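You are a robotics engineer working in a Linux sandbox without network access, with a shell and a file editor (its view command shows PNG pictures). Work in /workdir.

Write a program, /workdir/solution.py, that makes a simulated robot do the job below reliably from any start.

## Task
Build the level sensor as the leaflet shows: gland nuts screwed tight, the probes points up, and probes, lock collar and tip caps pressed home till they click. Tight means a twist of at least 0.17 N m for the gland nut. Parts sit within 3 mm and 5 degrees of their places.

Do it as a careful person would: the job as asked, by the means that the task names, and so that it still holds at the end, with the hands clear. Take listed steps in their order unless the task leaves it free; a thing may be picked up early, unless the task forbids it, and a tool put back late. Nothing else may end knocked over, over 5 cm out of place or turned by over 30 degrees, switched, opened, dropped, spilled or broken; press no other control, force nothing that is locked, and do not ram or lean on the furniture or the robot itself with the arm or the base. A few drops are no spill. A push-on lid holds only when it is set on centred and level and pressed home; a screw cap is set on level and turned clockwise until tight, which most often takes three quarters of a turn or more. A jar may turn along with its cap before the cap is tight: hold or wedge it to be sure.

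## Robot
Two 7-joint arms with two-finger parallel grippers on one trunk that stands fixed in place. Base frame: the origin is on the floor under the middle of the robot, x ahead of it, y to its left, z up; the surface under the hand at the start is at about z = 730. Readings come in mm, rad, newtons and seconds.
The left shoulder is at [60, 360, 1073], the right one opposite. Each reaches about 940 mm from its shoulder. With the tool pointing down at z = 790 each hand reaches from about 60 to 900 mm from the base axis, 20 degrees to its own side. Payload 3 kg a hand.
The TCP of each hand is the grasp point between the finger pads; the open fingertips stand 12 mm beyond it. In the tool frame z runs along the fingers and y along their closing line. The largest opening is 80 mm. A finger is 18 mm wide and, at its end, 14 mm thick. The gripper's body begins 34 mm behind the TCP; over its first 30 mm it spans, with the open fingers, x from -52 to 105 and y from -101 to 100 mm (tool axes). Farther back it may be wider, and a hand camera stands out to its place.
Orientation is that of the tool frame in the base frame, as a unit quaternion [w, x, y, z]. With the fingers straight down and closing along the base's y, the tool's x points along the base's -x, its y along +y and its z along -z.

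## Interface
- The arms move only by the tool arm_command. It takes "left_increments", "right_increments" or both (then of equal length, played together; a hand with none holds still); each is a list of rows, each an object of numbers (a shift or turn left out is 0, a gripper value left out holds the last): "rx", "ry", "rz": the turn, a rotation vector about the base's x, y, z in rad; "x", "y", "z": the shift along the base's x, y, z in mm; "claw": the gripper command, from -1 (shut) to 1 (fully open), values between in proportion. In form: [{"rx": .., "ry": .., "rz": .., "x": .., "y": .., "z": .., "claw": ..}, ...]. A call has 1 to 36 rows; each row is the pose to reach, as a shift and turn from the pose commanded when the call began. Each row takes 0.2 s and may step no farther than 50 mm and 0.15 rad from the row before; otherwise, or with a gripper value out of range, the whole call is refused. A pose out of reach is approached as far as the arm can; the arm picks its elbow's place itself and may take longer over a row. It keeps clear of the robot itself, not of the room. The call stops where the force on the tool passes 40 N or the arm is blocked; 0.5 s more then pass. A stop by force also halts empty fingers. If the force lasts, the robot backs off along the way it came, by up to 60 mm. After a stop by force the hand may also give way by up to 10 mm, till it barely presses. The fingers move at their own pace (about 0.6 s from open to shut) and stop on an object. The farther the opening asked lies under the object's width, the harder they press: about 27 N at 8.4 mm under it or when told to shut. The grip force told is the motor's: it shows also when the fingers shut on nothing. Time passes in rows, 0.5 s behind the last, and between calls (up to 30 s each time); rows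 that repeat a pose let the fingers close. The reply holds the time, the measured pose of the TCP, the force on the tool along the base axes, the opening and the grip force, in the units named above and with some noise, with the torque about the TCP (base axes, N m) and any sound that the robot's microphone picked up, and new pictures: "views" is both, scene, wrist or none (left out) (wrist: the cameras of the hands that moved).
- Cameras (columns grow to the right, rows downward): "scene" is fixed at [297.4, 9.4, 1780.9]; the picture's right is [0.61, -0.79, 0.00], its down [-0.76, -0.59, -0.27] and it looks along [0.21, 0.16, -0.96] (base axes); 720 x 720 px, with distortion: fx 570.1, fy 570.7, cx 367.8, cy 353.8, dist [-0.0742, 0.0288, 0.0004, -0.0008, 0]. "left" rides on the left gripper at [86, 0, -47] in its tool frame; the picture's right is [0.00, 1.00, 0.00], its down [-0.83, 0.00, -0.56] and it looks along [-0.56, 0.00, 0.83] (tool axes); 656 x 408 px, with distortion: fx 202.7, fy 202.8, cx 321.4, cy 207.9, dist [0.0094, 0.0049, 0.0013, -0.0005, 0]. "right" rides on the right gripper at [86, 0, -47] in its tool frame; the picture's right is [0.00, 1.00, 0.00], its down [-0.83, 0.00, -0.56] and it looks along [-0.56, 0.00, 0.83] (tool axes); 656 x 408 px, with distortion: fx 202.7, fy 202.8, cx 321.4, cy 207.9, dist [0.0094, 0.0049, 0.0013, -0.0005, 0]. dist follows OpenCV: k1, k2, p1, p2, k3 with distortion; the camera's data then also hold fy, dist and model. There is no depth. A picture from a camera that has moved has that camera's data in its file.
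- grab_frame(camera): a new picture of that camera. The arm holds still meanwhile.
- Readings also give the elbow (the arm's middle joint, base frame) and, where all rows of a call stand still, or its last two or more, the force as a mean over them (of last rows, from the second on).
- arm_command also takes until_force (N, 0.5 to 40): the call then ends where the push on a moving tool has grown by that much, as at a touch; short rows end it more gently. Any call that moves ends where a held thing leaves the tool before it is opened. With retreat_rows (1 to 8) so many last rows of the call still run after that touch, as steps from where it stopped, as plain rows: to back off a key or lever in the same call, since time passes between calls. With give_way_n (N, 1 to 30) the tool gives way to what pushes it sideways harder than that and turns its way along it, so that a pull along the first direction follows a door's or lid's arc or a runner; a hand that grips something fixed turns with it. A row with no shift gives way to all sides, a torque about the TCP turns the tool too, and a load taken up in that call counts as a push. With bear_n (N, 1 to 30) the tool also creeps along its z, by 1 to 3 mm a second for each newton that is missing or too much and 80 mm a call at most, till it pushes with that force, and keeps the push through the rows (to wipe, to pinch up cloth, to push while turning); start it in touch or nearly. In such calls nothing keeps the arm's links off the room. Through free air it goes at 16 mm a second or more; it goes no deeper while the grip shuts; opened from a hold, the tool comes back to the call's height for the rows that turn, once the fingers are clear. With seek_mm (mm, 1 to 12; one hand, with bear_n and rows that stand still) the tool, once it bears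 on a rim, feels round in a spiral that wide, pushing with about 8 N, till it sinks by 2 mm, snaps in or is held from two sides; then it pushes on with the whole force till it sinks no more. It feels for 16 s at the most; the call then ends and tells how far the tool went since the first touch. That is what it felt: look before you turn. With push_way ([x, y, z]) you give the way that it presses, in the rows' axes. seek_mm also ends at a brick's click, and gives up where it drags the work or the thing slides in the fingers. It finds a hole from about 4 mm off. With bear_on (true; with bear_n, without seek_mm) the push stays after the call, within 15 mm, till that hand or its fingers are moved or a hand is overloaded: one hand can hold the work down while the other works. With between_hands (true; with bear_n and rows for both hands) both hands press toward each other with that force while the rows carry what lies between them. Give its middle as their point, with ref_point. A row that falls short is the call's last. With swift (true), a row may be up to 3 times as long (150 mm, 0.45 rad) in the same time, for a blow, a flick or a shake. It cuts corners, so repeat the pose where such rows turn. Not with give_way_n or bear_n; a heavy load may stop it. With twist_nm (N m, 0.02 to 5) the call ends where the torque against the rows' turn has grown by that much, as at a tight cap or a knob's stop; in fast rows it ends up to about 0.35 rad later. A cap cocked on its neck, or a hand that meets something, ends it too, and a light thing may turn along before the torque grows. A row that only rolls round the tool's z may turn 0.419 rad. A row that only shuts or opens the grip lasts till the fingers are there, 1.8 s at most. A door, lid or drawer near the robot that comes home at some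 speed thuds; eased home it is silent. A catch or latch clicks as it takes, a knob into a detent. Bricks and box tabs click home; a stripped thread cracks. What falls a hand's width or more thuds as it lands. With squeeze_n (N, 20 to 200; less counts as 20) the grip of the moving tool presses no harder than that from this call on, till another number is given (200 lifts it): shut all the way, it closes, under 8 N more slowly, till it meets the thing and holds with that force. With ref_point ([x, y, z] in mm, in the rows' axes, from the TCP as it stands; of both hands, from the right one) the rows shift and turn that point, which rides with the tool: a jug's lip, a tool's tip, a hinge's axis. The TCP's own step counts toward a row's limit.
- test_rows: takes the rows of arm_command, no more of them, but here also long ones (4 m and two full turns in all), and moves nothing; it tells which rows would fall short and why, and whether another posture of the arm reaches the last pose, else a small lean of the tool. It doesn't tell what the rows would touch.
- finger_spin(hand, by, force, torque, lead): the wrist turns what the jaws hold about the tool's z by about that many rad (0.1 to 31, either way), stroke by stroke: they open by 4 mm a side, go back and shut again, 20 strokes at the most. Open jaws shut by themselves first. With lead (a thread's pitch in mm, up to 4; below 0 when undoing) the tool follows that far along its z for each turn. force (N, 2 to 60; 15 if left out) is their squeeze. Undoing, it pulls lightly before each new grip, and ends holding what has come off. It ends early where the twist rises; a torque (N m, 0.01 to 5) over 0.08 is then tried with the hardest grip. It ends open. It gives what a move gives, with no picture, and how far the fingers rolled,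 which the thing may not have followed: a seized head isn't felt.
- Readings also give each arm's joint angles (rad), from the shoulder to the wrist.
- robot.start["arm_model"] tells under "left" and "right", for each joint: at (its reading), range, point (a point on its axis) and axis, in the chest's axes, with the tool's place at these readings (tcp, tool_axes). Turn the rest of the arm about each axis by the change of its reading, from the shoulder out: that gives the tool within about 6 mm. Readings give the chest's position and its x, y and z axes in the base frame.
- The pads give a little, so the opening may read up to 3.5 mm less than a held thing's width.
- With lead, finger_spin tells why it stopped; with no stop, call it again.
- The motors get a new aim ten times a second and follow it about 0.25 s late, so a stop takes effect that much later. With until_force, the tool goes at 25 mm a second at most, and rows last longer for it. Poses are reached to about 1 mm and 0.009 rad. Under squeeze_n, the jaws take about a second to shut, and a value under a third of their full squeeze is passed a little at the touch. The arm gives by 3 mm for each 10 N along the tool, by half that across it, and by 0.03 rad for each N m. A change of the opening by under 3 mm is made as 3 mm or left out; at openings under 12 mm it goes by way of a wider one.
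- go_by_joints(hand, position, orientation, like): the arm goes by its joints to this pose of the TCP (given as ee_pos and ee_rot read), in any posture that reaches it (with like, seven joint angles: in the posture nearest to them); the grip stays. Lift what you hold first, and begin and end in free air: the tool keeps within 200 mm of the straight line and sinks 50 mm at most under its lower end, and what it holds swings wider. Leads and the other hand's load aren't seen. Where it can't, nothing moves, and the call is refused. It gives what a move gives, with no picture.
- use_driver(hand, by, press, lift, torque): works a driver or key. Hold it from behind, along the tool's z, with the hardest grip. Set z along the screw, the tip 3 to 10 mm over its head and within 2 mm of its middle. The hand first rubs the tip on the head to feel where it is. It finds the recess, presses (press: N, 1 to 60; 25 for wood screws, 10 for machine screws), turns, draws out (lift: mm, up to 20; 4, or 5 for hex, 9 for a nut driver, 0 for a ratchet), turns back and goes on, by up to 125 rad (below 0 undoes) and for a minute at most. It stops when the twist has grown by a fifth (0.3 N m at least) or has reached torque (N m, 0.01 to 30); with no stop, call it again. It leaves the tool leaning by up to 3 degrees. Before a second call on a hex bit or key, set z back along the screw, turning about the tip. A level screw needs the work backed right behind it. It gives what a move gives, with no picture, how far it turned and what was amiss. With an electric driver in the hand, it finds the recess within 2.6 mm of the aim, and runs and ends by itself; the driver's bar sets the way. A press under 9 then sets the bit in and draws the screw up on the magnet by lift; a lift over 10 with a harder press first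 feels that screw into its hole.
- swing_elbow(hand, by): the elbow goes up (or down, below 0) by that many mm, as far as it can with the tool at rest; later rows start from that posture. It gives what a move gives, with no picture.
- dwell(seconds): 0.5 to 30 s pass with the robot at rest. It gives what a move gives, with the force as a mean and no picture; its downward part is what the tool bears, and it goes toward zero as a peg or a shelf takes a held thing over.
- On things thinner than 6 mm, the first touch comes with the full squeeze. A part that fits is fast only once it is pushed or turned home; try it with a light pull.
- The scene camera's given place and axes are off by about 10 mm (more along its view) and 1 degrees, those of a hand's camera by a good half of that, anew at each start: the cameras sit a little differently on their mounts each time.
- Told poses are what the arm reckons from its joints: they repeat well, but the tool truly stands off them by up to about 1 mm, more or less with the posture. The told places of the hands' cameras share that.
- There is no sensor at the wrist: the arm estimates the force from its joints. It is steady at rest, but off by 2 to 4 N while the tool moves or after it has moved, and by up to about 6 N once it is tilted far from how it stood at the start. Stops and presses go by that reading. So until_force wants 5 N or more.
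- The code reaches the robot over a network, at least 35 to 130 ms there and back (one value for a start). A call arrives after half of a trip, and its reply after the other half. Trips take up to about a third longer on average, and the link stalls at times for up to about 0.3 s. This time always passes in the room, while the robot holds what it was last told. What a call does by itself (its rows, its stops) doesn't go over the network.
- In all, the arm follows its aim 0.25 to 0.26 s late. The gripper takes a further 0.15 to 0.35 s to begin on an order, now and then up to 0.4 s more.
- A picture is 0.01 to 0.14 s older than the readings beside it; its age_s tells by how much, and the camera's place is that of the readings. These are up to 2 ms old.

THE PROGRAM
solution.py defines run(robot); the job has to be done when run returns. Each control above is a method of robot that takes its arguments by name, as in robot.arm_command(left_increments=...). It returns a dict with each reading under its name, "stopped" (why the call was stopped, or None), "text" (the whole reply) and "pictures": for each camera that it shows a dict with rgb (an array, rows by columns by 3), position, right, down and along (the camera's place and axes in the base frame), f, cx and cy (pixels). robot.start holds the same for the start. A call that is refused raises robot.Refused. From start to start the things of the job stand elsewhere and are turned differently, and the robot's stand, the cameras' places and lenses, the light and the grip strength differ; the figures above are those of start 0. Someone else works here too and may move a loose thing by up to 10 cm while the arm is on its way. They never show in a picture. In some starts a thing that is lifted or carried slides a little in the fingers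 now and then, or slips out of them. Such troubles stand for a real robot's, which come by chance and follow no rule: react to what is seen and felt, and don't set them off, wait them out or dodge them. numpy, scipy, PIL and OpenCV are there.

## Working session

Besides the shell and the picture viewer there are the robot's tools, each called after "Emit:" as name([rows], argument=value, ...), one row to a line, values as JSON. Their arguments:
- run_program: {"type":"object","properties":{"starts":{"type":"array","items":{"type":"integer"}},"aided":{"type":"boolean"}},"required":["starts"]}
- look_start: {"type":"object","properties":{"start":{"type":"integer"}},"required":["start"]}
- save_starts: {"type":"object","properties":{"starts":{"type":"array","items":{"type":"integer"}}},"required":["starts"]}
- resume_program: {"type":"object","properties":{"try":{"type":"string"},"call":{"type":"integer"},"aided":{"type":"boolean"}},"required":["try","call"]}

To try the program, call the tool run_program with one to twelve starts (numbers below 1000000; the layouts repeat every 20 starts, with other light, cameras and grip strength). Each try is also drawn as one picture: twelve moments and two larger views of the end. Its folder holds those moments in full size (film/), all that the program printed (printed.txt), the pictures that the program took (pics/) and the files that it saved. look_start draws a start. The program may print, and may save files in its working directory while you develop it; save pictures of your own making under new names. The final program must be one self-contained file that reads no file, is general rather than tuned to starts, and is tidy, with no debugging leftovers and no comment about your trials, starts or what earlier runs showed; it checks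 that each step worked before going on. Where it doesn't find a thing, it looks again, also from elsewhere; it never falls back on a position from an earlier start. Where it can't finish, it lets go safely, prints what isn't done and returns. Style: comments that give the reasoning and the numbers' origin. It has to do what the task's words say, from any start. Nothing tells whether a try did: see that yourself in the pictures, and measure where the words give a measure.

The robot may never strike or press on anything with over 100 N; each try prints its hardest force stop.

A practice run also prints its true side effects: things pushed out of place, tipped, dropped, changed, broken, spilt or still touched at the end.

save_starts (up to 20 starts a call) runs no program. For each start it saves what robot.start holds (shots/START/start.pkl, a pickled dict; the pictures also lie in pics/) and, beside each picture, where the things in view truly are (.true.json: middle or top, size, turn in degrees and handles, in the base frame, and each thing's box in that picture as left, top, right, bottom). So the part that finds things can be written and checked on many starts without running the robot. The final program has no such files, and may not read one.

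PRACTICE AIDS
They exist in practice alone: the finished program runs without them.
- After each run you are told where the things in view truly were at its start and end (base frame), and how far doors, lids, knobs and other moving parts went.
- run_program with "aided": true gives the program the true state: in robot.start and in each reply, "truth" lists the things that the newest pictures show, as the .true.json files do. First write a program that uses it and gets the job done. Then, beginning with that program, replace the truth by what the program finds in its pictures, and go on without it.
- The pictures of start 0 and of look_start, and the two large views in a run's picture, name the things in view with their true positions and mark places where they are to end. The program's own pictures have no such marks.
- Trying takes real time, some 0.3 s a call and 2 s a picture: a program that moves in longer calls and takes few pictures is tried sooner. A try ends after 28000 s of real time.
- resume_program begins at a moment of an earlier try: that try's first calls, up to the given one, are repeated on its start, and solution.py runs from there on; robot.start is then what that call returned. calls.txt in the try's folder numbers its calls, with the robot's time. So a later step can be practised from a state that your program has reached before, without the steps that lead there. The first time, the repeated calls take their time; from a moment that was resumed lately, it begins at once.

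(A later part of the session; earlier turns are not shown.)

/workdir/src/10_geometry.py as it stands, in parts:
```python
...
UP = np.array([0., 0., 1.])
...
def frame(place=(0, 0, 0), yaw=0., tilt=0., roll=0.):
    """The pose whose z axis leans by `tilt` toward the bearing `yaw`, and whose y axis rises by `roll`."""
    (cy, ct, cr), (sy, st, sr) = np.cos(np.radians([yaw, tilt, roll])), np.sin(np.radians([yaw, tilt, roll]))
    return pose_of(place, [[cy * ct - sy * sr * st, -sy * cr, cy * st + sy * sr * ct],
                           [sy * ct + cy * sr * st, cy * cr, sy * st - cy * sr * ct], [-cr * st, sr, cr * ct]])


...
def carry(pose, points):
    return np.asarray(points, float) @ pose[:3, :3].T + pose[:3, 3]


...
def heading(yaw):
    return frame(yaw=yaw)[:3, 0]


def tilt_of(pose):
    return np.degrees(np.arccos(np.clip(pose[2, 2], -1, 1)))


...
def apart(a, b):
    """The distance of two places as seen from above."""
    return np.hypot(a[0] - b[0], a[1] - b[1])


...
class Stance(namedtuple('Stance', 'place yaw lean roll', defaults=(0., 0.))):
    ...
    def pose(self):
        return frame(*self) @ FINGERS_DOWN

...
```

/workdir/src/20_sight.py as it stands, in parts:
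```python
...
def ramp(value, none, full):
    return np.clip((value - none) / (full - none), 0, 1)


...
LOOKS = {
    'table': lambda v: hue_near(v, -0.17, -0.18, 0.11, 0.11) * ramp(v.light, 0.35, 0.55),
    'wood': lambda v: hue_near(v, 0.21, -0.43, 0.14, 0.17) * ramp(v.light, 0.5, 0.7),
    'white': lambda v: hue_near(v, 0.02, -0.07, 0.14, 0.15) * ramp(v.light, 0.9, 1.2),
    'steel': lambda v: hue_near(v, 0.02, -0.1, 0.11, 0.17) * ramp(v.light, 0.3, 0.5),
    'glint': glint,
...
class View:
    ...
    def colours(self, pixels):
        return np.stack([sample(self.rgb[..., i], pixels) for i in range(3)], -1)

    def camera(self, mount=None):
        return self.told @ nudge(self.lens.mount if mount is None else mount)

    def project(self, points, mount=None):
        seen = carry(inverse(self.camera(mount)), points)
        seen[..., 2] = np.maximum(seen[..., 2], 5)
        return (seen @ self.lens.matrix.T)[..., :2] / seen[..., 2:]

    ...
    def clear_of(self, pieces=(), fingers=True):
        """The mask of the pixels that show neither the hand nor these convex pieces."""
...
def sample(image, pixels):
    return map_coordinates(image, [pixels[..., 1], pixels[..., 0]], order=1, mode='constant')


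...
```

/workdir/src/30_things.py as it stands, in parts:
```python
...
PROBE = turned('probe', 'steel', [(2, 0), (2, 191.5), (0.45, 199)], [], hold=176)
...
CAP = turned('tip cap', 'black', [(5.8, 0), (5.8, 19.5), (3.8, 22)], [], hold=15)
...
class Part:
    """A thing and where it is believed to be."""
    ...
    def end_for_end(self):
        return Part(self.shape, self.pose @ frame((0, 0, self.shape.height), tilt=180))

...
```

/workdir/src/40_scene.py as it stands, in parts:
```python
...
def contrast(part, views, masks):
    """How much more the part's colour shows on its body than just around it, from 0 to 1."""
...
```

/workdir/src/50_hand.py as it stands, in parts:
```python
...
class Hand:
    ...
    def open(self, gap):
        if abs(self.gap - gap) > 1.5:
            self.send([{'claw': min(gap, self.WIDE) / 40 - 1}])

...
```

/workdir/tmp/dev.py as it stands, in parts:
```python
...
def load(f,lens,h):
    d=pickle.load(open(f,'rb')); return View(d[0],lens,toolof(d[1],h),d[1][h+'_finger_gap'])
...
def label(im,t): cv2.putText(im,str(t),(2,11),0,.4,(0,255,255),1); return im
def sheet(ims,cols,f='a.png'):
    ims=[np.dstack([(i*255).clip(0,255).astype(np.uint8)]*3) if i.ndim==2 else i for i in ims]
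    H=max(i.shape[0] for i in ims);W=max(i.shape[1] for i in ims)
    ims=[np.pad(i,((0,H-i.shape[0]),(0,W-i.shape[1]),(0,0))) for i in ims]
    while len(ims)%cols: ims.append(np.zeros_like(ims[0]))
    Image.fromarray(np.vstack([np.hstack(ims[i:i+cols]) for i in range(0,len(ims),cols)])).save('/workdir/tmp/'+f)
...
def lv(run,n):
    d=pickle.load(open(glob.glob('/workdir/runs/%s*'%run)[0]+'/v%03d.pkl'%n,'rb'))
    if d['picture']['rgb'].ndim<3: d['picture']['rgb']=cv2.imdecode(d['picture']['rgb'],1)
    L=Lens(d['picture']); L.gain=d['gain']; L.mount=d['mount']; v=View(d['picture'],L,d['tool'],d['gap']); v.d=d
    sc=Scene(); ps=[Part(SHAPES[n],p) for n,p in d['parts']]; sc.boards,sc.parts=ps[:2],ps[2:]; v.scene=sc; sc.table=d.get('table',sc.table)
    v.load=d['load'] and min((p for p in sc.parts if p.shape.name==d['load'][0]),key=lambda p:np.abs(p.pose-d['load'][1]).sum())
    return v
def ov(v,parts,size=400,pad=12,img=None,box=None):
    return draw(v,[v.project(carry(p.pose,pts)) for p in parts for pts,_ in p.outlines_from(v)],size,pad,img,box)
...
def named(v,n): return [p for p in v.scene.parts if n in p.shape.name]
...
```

View /workdir/tmp/a.png

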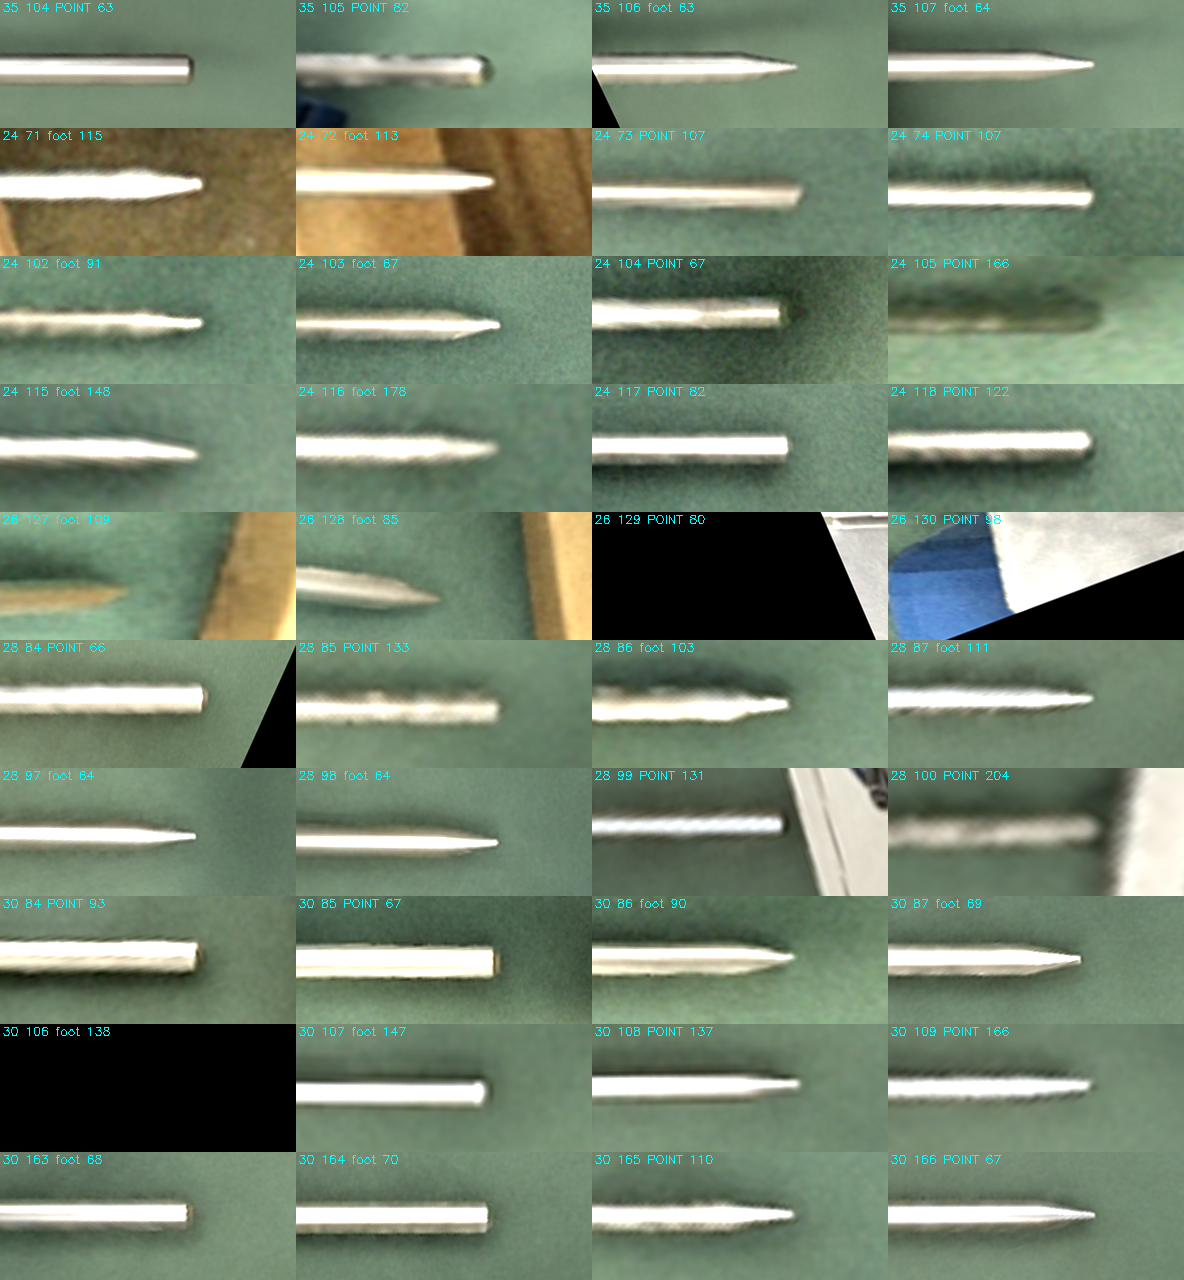

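```bash
cd /workdir; cat > tmp/t59.py <<'E'
exec(open('/workdir/tmp/dev.py').read())
cases=pickle.load(open('tmp/lying.pkl','rb'))
def widths(probe, view, mask, along):
    axis = carry(probe.pose, np.outer(along, UP))
    aside = np.cross(axis - view.camera()[:3, 3], probe.axis)
    aside /= np.linalg.norm(aside, axis=1)[:, None]
    pixels = view.project(axis[:, None] + np.linspace(-6, 6, 49)[:, None] * aside[:, None])
    pale = view.colours(pixels)[..., ::2].min(2)
    over = pale - np.maximum(pale[:, :4].mean(1), pale[:, -4:].mean(1))[:, None]
    return ramp(over, 12, 60).sum(1) / 4, sample(mask, pixels).min(1) > 0
def align(probe, views, masks):
    along, shifts = np.arange(-50, 250, 0.5), np.arange(-40, 40.1, 0.5)
    merits = np.zeros((2, len(shifts)))
    for view, mask in zip(views, masks):
        width, shown = widths(probe, view, mask, along)
        for end, inward in ((0, 1), (PROBE.height, -1)):
            near = 100/max(np.linalg.norm(carry(probe.pose, UP*end) - view.camera()[:3,3]),100)
            depth = inward * (along - end - shifts[:, None])
            window = shown & (np.abs(depth - 5) < WIN)
            for way in (0, 1):
                model = np.interp(depth, (-0.5, 0.5, 7.5), (0, 0.3, 1) if (end > 0) != way else (0, 1, 1)) * window
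                seen = width * window
                merits[way] += near**2 * ((model * seen).sum(1) ** 2 / ((model ** 2).sum(1) + 1e-9) - (seen.sum(1)) ** 2 / (window.sum(1) + 1e-9)) / ((seen ** 2).sum(1) + EPS)
    way, index = np.unravel_index(np.argmax(merits), merits.shape)
    return way, shifts[index], merits.max(1)
for WIN,EPS in ((12,20),(10,10)):
  for k,(run,ns,t) in enumerate(cases[1:]):
    vs=[lv(run,n) for n in ns]; sc=vs[-1].scene; c=np.array(t['centre']); a=heading(t['yaw']+(90 if k<8 else -90))
    p=min((q for q in sc.parts if q.shape is PROBE),key=lambda q:np.linalg.norm(q.middle-c))
    masks=sc.masks(p,vs,[p])
    way,sh,m=align(p,vs,masks)
    q=Part(PROBE,p.pose@frame(UP*sh)); q=q.end_for_end() if way else q
    print(run,'before',p.middle-c,'t%.1f'%tilt_of(p.pose),'shift',sh,'after',q.middle-c,'RIGHT' if q.axis@a>0 else 'WRONG',m[way]-m[1-way],m.max())
E
python tmp/t59.py
```

```text
017_start35 before [ 0.38 -1.15  0.  ] t90.0 shift -0.5 after [ 0.28 -0.66  0.  ] RIGHT 0.09146097192816671 1.2132108941153474
018_start24 before [1.71 1.17 0.  ] t90.0 shift -2.0 after [-0.24  0.7   0.  ] RIGHT 0.11149067299040705 1.1529843187080924
018_start24 before [4.58 1.76 0.  ] t90.0 shift -7.5 after [-1.83 -2.15  0.  ] RIGHT 0.16086654246528287 1.142244494331357
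018_start24 before [56.57 28.71 -2.71] t90.0 shift 21.5 after [37.87 39.32 -2.71] RIGHT 0.013804699899231498 0.2542221928523224
018_start26 before [ 29.74 -25.62  -3.83] t90.2 shift -3.0 after [ 29.73 -22.62  -3.82] RIGHT 0.064578511908017 0.5737488337902338
018_start28 before [-12.18 -15.57   0.  ] t90.0 shift -19.5 after [-0.82  0.28  0.  ] RIGHT 0.18499852629501246 1.0819499536199846
018_start28 before [3.34 0.51 0.  ] t90.0 shift -4.5 after [-1.15  0.63  0.  ] RIGHT 0.13380295905825645 1.0393611726046699
018_start30 before [ 0.21 -5.32  0.  ] t90.0 shift -5.0 after [ 0.23 -0.32  0.  ] RIGHT 0.09588521831553543 1.4435832465995708
018_start30 before [-50.21 -45.08  50.44] t90.0 shift -6.0 after [-46.45 -49.76  50.44] WRONG 0.03986208620987597 0.3689078796242462
018_start30 before [-1.16  1.19 -0.39] t90.5 shift -0.5 after [-0.83  0.82 -0.38] RIGHT 0.12199851436322717 1.4289746677840418
017_start35 before [ 0.38 -1.15  0.  ] t90.0 shift -0.5 after [ 0.28 -0.66  0.  ] RIGHT 0.08107889512048194 1.119092843097841
018_start24 before [1.71 1.17 0.  ] t90.0 shift -2.0 after [-0.24  0.7   0.  ] RIGHT 0.1216806664237906 1.0205707839720994
018_start24 before [4.58 1.76 0.  ] t90.0 shift -7.5 after [-1.83 -2.15  0.  ] RIGHT 0.21650726153102062 1.116376096154615
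018_start24 before [56.57 28.71 -2.71] t90.0 shift 20.5 after [38.74 38.83 -2.71] RIGHT 0.06030396202326624 0.22058897937943536
018_start26 before [ 29.74 -25.62  -3.83] t90.2 shift -3.0 after [ 29.73 -22.62  -3.82] RIGHT 0.08753470618753101 0.500808004906162
018_start28 before [-12.18 -15.57   0.  ] t90.0 shift -19.5 after [-0.82  0.28  0.  ] RIGHT 0.2052314695926214 1.0239138628413718
018_start28 before [3.34 0.51 0.  ] t90.0 shift -4.5 after [-1.15  0.63  0.  ] RIGHT 0.19190369708416033 0.9483977092841078
018_start30 before [ 0.21 -5.32  0.  ] t90.0 shift -5.0 after [ 0.23 -0.32  0.  ] RIGHT 0.13630967886508016 1.3521049179588371
018_start30 before [-50.21 -45.08  50.44] t90.0 shift -6.0 after [-46.45 -49.76  50.44] WRONG 0.06083118655095299 0.3741378742628235
018_start30 before [-1.16  1.19 -0.39] t90.5 shift -0.5 after [-0.83  0.82 -0.38] RIGHT 0.13596062112127605 1.311711449415067
```

```bash
cd /workdir; for x in "24 v112" "26 v124" "30 v103"; do set -- $x; L=$(grep -n "look $2" runs/018_start$1/log.txt | cut -d: -f1); sed -n "$((L-22)),$((L+16))p" runs/018_start$1/log.txt | grep -v 'fit(track)\|track True\|swing' | sed 's/ q \[.*//' | cut -c1-130; echo; done
cat > tmp/t60.py <<'E'
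exec(open('/workdir/tmp/dev.py').read())
cases=pickle.load(open('tmp/lying.pkl','rb'))
ims=[]
for k in (4,5,9):
    run,ns,t=cases[k]; sc=lv(run,ns[-1]).scene; c=np.array(t['centre'])
    p=min((q for q in sc.parts if q.shape is PROBE),key=lambda q:np.linalg.norm(q.middle-c))
    for n in ns[:3]: ims.append(label(ov(lv(run,n),[p],500,0,box=(0,0,655,407)),n))
sheet(ims,3)
E
python tmp/t60.py
```

```text
1157.6 #625 MISHAP in click the probe on the outer stud did not click
1157.6 #625 == probe on the outer stud go 2 
1157.6 #625   offer 
1160.5 #630   look v109 left [518.6 114.9 908.3] -89 90
1160.5 #630   regard steady 0.65 z 0.00 free 0.00 dfoot [0.  0.4 0.8] dlean -0.1 err [ -0.5   2.1 -17.8] truetilt 179
1167.4 #635   click 
1176.9 #640 MISHAP in click the probe on the outer stud did not click
1176.9 #640 == probe on the outer stud go 3 
1176.9 #640   set_down 
1183.9 #645     arm_command 6 [704.4, 27.6, 742.7] [0.2, 1.7, 0.8] 2.7 stopped in row 10 (left hand): TOUCH  
1187.8 #646   release [704.3  27.5 742.6] -30 -1
1187.8 #646 == probe on the outer stud go 4 
1195.3 #651   look v110 left [ 494.   113.4 1018.6] -30 0
1198.5 #654   look v111 left [ 465.9  101.5 1020.7] -105 -0
1198.5 #654   found_in None clicks 2 0
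1209.5 #661   look v112 right [726.2  29.4 813.5] -0 0
1212.7 #664   look v113 right [707.4  53.1 813.7] 75 0
1215.9 #667   look v114 right [679.5  42.4 813.5] 150 -0
1215.9 #667   best 0.49 probe [702.6  28.7 729.3] t90 err [17.6 -9.3 -2.7] truetilt 90
1217.5 #670   look v115 right [728.2  13.9 807.4] 150 -0
1224.9 #675   look v116 right [771.8 -30.3 852.2] 30 0
1229.2 #679   look v117 right [637.6  90.  760.9] 30 -0
1233.4 #683   look v118 right [633.4  60.4 778.9] -45 0
1233.4 #683     fit(find_point) 0.04 probe d [-1.5  1.   0.1] axis 150
1233.4 #683     fit(find_point) 0.05 probe d [-0.1  0.9 -0.1] axis -30
1233.4 #683   plan right probe 0 inf
1233.4 #683   plan left probe 0 inf
1233.4 #683   make_room probe [702.5  29.6 729.2] t90 
1233.4 #683   shove probe [702.5  29.6 729.2] t90 
1239.0 #685 MISHAP in shove the left arm found no way to where it has to go
1239.0 #685 == probe on the outer stud go 5 
1239.0 #685   found_in None clicks 2 0

1830.7 #897 MISHAP in follow the left arm was stopped: stopped in row 13 (left hand): the arm was blocked (forearm on something ou
1830.7 #897 == probe on the outer stud go 11 
1830.7 #897   found_in None clicks 2 1
1838.1 #902   look v116 left [530.3 188.2 819.5] -75 -0
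1846.5 #907   look v117 left [548.7 212.  819.3] 0 0
1849.8 #910   look v118 left [530.2 236.3 820.2] 75 -0
1849.8 #910   best 0.55 probe [523.5 215.  732. ] t90 err [-1.5  1.   0. ] truetilt 90
1851.4 #913     arm_command 0 [544.8, 182.6, 775.6] [-1.0, -1.6, 0.8] 79.9 stopped in row 3 (left hand): the force on the tool pas
1852.7 #913 MISHAP in follow the left arm was stopped: stopped in row 3 (left hand): the force on the tool passed its limit at 40 
1852.7 #913 == probe on the outer stud go 12 
1852.7 #913   found_in None clicks 2 1
1859.7 #918   look v119 left [536.2 236.9 822.9] 60 -0
1863.0 #921   look v120 left [547.6 208.4 823.1] -15 0
1871.1 #926   look v121 left [523.3 190.8 823.5] -90 0
1871.1 #926   best 0.57 probe [523.6 214.4 732. ] t90 err [-1.4  0.4  0. ] truetilt 90
1880.3 #931   look v122 left [594.4 115.7 779.8] -0 -0
1890.0 #935   FELL SHORT [544.2 181.5 775.3] [542.  182.5 761. ]
1900.9 #940   look v123 left [542.5  47.2 816.3] -75 0
1905.8 #944     arm_command 0 [541.7, 245.3, 769.1] [-1.2, -0.6, 1.2] 79.9 stopped in row 17 (left hand): the force on the tool pa
1909.7 #944 MISHAP in follow the left arm was stopped: stopped in row 17 (left hand): the force on the tool passed its limit at 40
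1909.7 #944 == probe on the outer stud go 13 
1909.7 #944   found_in None clicks 2 1
1912.0 #948   look v124 left [529.9 190.2 823.6] -75 0
1920.3 #953   look v125 left [548.6 214.8 823.6] 0 0
1923.5 #956   look v126 left [530.  238.9 823.1] 75 0
1923.5 #956   best 0.68 probe [523.7 211.4 728.2] t90 err [-1.3 -2.6 -3.8] truetilt 90
1925.4 #959   look v127 left [529.9 335.2 760.5] 75 -0
1928.7 #962   look v128 left [548.8 310.3 760.5] -0 0
1938.6 #967   look v129 left [542.4  44.4 761.1] -75 -0
1948.7 #972   look v130 left [591.2 129.9 779. ] 15 0
1948.7 #972     fit(find_point) 0.53 probe d [0.3 2.5 0.2] axis -90
1948.7 #972     fit(find_point) 0.54 probe d [0.3 3.4 0.3] axis 90
1948.7 #972   plan left probe 0 inf
1948.7 #972   plan right probe 0 inf
1948.7 #972   make_room probe [524.1 214.8 728.5] t90 
1948.7 #972   shove probe [524.1 214.8 728.5] t90 
1948.7 #972 MISHAP in shove the left arm found no way to where it has to go
1948.7 #972 == probe on the outer stud go 14 
1948.7 #972   found_in None clicks 2 1

1356.8 #778 MISHAP in follow the left arm was stopped: stopped in row 7 (left hand): the force on the tool passed its limit at 58 
1356.8 #778 == probe on the outer stud go 9 
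1359.8 #782   look v095 left [ 424.5  192.9 1019. ] -60 -0
1363.1 #785   look v096 left [ 393.8  195.5 1019.8] -135 0
1363.1 #785   track False [411.3 214.  730. ] -1.9 [array([ 46.7,   0.6, 234.6]), array([  0.6,   0.7, 234.4])]
1363.1 #785   find_again 
1364.7 #788   look v097 left [ 425.9  229.1 1011.3] -135 -0
1368.1 #791   look v098 left [ 401.2  230.7 1011.5] -60 -0
1371.4 #794   look v099 left [ 391.4  209.  1011.6] 15 -0
1374.7 #797   look v100 left [ 411.4  283.7 1011.5] 90 0
1374.7 #797   best 0.07 sensor head [382.5 164.5 751.5] t0 err [ 17.5  18.5 -10.5] truetilt 0
1374.7 #797   best 0.35 sensor head [358.3 154.1 751.5] t0 err [ -6.7   8.1 -10.5] truetilt 0
1374.7 #797 MISHAP in find_again the sensor head was not where it had been
1374.7 #797 == probe on the outer stud go 10 
1377.5 #800   look v101 left [ 375.5  171.5 1019.2] 45 -0
1380.8 #803   look v102 left [ 380.3  142.1 1019.9] -30 0
1380.8 #803   found_in None clicks 2 0
1382.7 #806   look v103 left [353.9 184.1 942.7] -30 -0
1385.9 #809   look v104 left [376.1 193.4 942.6] -105 -0
1392.3 #814   look v105 left [345.7 174.  943. ] -180 0
1392.3 #814   best 0.52 probe [370.8 174.9 782.4] t90 err [-50.2 -45.1  50.4] truetilt 90
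1400.8 #819   look v106 left [433.3  28.2 804.1] -90 -0
1411.3 #824   look v107 left [483.7 146.1 804.7] 45 0
1418.9 #829   look v108 left [358.2 302.5 805.2] 45 -0
1427.4 #834   look v109 left [330.5 239.7 822.3] -30 -0
1427.4 #834     fit(find_point) 0.28 probe d [-0.2  0.5  0. ] axis 129
1427.4 #834     fit(find_point) 0.23 probe d [ 0.9 -0.8 -0. ] axis -51
1427.4 #834   plan left probe 0 inf
1427.4 #834   plan right probe 7 55
1427.4 #835    test: left hand would fall short: row 2, 3, 4, 5, 6, 7, 8 (row 2: the arm would meet the robot's body; short by 13.
1427.4 #836    test: left hand would fall short: row 2, 3, 4, 5, 6, 7, 8 (row 2: the arm would meet the robot's body; short by 12.
1427.4 #837    test: left hand would fall short: row 2, 3, 4, 5, 6, 7, 8 (row 2: the arm would meet the robot's body; short by 13.
1427.4 #837   UNTANGLE left
1440.6 #844   look v110 right [ 383.2  153.9 1019.4] 0 -0
```

View /workdir/tmp/a.png

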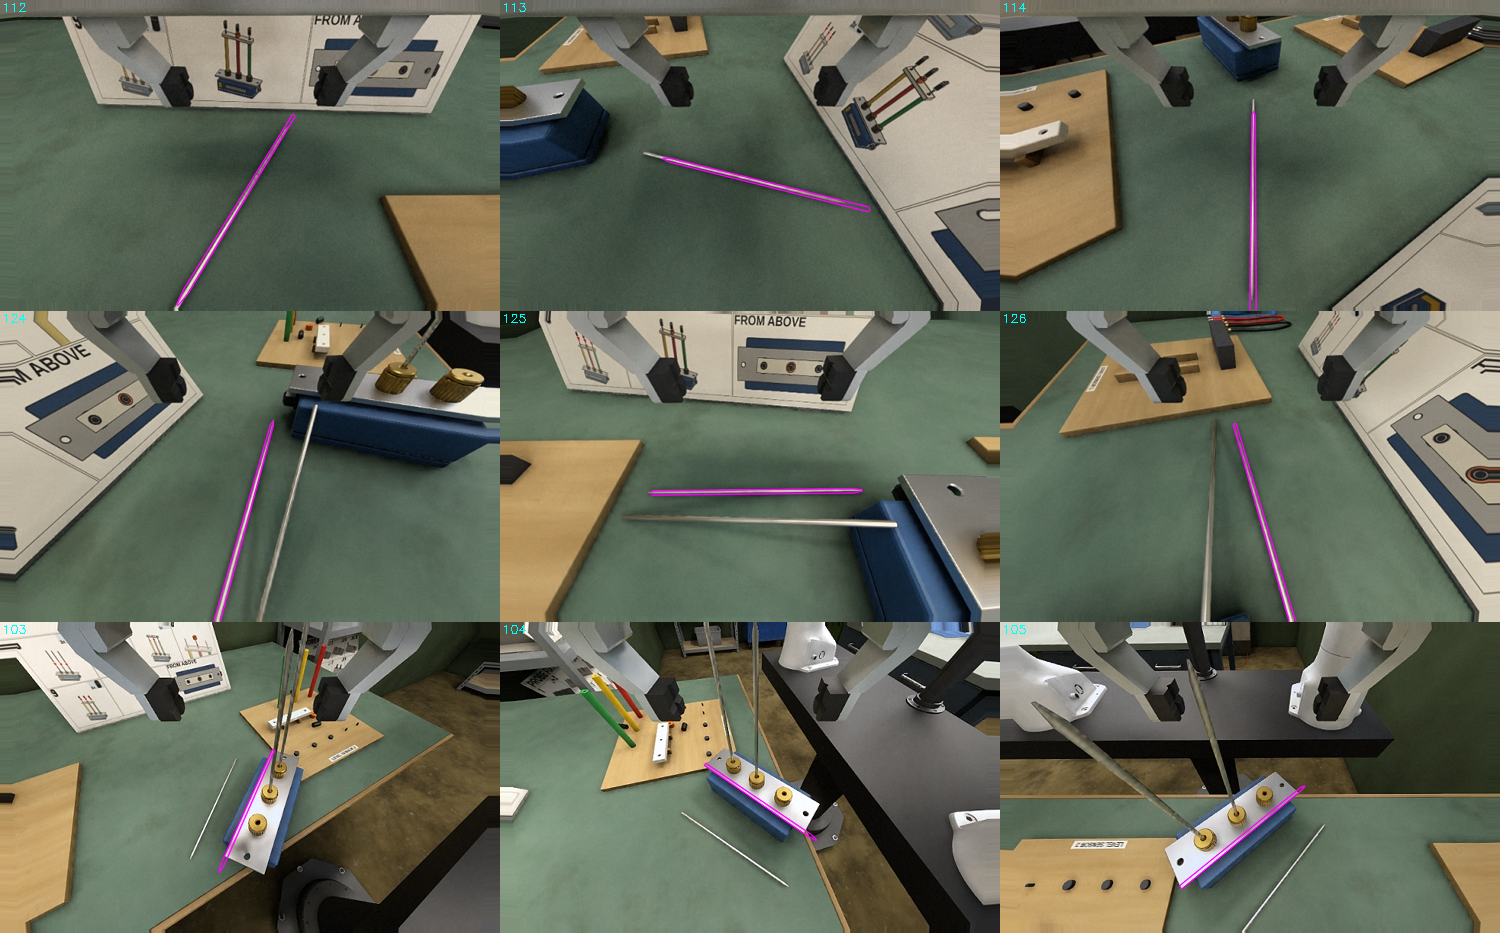

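```bash
cd /workdir; sed -n '378,560p' runs/018_start28/log.txt | grep -v 'fit(\|track True\|look v\|swing\|plan \|best' | sed 's/stopped in row/row/' | cut -c1-150 | head -70
```

```text
1273.4 #770   take probe [770.9 323.4 732. ] t90 left gap 2.6 stance [774.7 328.7 742.4] 54 -0 -0 grip [-93.    0.   10.5] up 90
1273.4 #770   offer 
1282.8 #775   regard steady 0.61 z 0.00 free 0.00 dfoot [-0.  -1.   0.3] dlean 0.1 err [-1.1 -0.2 18.5] truetilt 0
1287.0 #780     arm_command 6 [609.0, 186.0, 884.1] [2.0, 0.6, -3.2] 2.6 row 11 (left hand): TOUCH  
1290.4 #780   click 
1290.4 #781     arm_command 8 [609.2, 186.2, 883.7] [1.4, 1.5, -4.4] 2.6 row 3 (left hand): TOUCH  
1292.6 #782 MISHAP in click the probe on the outer stud stuck on its way
1292.6 #782 == probe on the outer stud go 1 
1292.6 #782   offer 
1295.6 #787   regard steady 0.64 z 0.00 free 0.00 dfoot [-0.   0.2 -0.3] dlean 0.0 err [-0.2 -0.2 18.5] truetilt 0
1299.5 #789   click 
1299.5 #790     arm_command 8 [608.2, 187.1, 879.8] [2.9, 2.0, -10.5] 2.6 row 3 (left hand): TOUCH  
1301.8 #791 MISHAP in click the probe on the outer stud stuck on its way
1301.8 #791 == probe on the outer stud go 2 
1301.8 #791   offer 
1304.8 #796   regard steady 0.66 z 0.00 free 0.00 dfoot [-0.  -0.2  0. ] dlean 0.0 err [-1.2 -0.4 18.5] truetilt 0
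1311.8 #801   click 
1311.8 #802     arm_command 8 [608.4, 187.3, 878.8] [3.0, 2.0, -10.6] 2.6 row 3 (left hand): TOUCH snap 
1313.0 #803     arm_command 0 [608.9, 187.3, 911.5] [2.6, 0.4, -5.6] 2.6 None pop 
1314.3 #803 MISHAP in click the probe on the outer stud stuck on its way
1314.3 #803 == probe on the outer stud go 3 
1314.3 #803   set_down 
1322.2 #808     arm_command 6 [791.5, 305.0, 748.8] [-0.3, 0.2, 1.6] 2.6 row 8 (left hand): TOUCH  
1325.5 #809   release [791.4 306.4 748.9] 0 -0
1325.5 #809 == probe on the outer stud go 4 
1336.0 #817   found_in None clicks 3 1
1371.3 #845   pick probe [800.7 303.1 732.2] t90 
1387.8 #856   take probe [800.9 304.1 732.2] t90 left gap 2.6 stance [772.1 304.8 743. ] -181 -0 0 grip [-70.6   0.   10.5] up 90
1387.8 #856   offer 
1396.3 #861   regard steady 0.84 z 0.00 free 0.00 dfoot [ 0.  -1.1 -0.1] dlean -0.0 err [-0.7 -0.   3.7] truetilt 180
1403.4 #866   click 
1405.8 #868   release [608.4 186.9 845.6] -91 90
1405.8 #868 == probe on the outer stud go 5 
1416.9 #876 DONE probe on the outer stud
1416.9 #876 == probe on the outer stud go 0 DOUBTED
1430.9 #884   pick probe [608.9 199.  865.2] t1 
1440.9 #892   take probe [609.4 199.1 865.2] t1 right gap 3.3 stance [609.4 199.7 943.7] 50 -12 -0 grip [ 38.2   0.  173.9] up -13
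1440.9 #892   click 
1442.7 #894     arm_command 11.0 [609.2, 200.2, 943.8] [-0.4, 0.7, 0.7] 3.3 row 6 (right hand): TOUCH  
1448.9 #897   release [609.6 199.5 943.4] 50 -12
1448.9 #897 == probe on the outer stud go 1 
1458.4 #905 DONE probe on the outer stud
1458.4 #905 == probe in the middle go 0 DOUBTED
1473.8 #914   pick probe [560.8 199.3 864.8] t0 
1484.5 #924   take probe [561.6 198.9 864.8] t0 left gap 3.3 stance [561.5 198.9 945.9] -50 0 0 grip [ -0.5   0.  180.6] up 0
1484.5 #924   click 
1486.4 #926     arm_command 7.0 [562.9, 199.2, 945.6] [0.7, -1.5, 1.7] 3.3 row 4 (left hand): TOUCH  
1492.1 #929   release [562.6 199.  945.4] -50 -1
1492.1 #929 == probe in the middle go 1 
1499.6 #937 DONE probe in the middle
1499.6 #937 == probe at the cable gland go 0 DOUBTED
1499.6 #937   pick probe [514.8 200.3 865.4] t0 
1510.9 #946   take probe [516.  200.2 865.4] t0 left gap 3.3 stance [516.2 199.5 945.8] -60 0 0 grip [  0.1   0.  179.9] up 0
1510.9 #946   click 
1512.7 #948     arm_command 6.0 [517.6, 198.9, 945.5] [0.3, -0.7, 0.7] 3.3 row 4 (left hand): TOUCH  
1518.2 #951   release [516.2 198.9 945.3] -60 0
1518.2 #951 == probe at the cable gland go 1 
1525.6 #959 DONE probe at the cable gland
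1525.6 #959 STATE 8
1525.6 #959 == yellow sleeve on the outer stud go 0 
1553.4 #978   pick yellow sleeve [745.1 -89.4 800.5] t0 
1566.8 #989   take yellow sleeve [745.4 -88.6 800.5] t0 right gap 11.1 stance [745.  -89.7 856. ] 60 -12 0 grip [ 22.9   0.  114.2] up -12
1566.8 #989   offer 
1574.8 #994   regard steady 0.80 z 0.83 free 0.85 dfoot [-0.9  0.1  0.2] dlean 0.2 err [0.7 1.5 1. ] truetilt 0
1581.9 #999   lay 
1590.7 #1001   release [609.7 199.9 939.9] 45 -12
1590.7 #1001 == yellow sleeve on the outer stud go 1 
1600.4 #1009   found_in None clicks 3 1
1600.4 #1009   search yellow sleeve [610.1 201.1 862. ] t0 {'everywhere': True}
```

```bash
cd /workdir; cp -r src tmp/src_v4; cat > tmp/t61.py <<'E'
exec(open('/workdir/tmp/dev.py').read())
o=pickle.load(open('tmp/black.pkl','rb'))
old=LOOKS['black']
def rel(v,k): return v.light/cv2.morphologyEx(v.light,cv2.MORPH_CLOSE,np.ones((k,k)))
V={'old':old,
 'a':lambda v: old(v)*np.maximum(ramp(v.blue,-0.4,-0.28),ramp(rel(v,31),0.7,0.5)),
 'b':lambda v: old(v)*np.maximum(ramp(v.blue,-0.4,-0.28),ramp(rel(v,21),0.75,0.55)),
 'c':lambda v: old(v)*ramp(v.blue-0.5*v.light,-0.68,-0.5),
 'd':lambda v: old(v)*ramp(rel(v,51),0.72,0.5),
 'e':lambda v: old(v)*ramp(v.blue,-0.52,-0.32),
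}
R={k:[] for k in V}; D=[]
extra=[]
for n in (216,217,218):
    v=lv('018_start20',n); extra.append(('018_start20',n,0,0,min(named(v,'cap'),key=lambda p:apart(p.middle,(613,-116))).pose@frame((0,0,-1)),80))
for run,n,_,_,pose,dist in o+extra:
    v=lv(run,n); p=Part(CAP,pose); m=[v.clear_of()]; D.append(dist)
    for k,f in V.items():
        v.looks['black']=f(v).astype(np.float32); R[k].append(contrast(p,[v],m))
D=np.array(D)
for k in V:
    r=np.array(R[k]); print(k,np.percentile(r[D<150],(2,10,30,50)),np.percentile(r[D>=150],(2,10,30,50)),r[-3:])
E
python tmp/t61.py
```

```text
old [0.04 0.15 0.45 0.62] [0.21 0.49 0.61 0.69] [0.12 0.24 0.02]
a [0.46 0.6  0.72 0.77] [0.21 0.49 0.64 0.73] [0.51 0.57 0.58]
b [0.47 0.61 0.75 0.8 ] [0.21 0.49 0.64 0.74] [0.55 0.55 0.55]
c [0.5  0.6  0.7  0.75] [0.21 0.36 0.51 0.56] [0.66 0.6  0.5 ]
d [0.41 0.52 0.61 0.69] [0.2  0.45 0.61 0.7 ] [0.49 0.53 0.54]
e [0.41 0.51 0.61 0.66] [0.21 0.29 0.49 0.56] [0.61 0.52 0.4 ]
```

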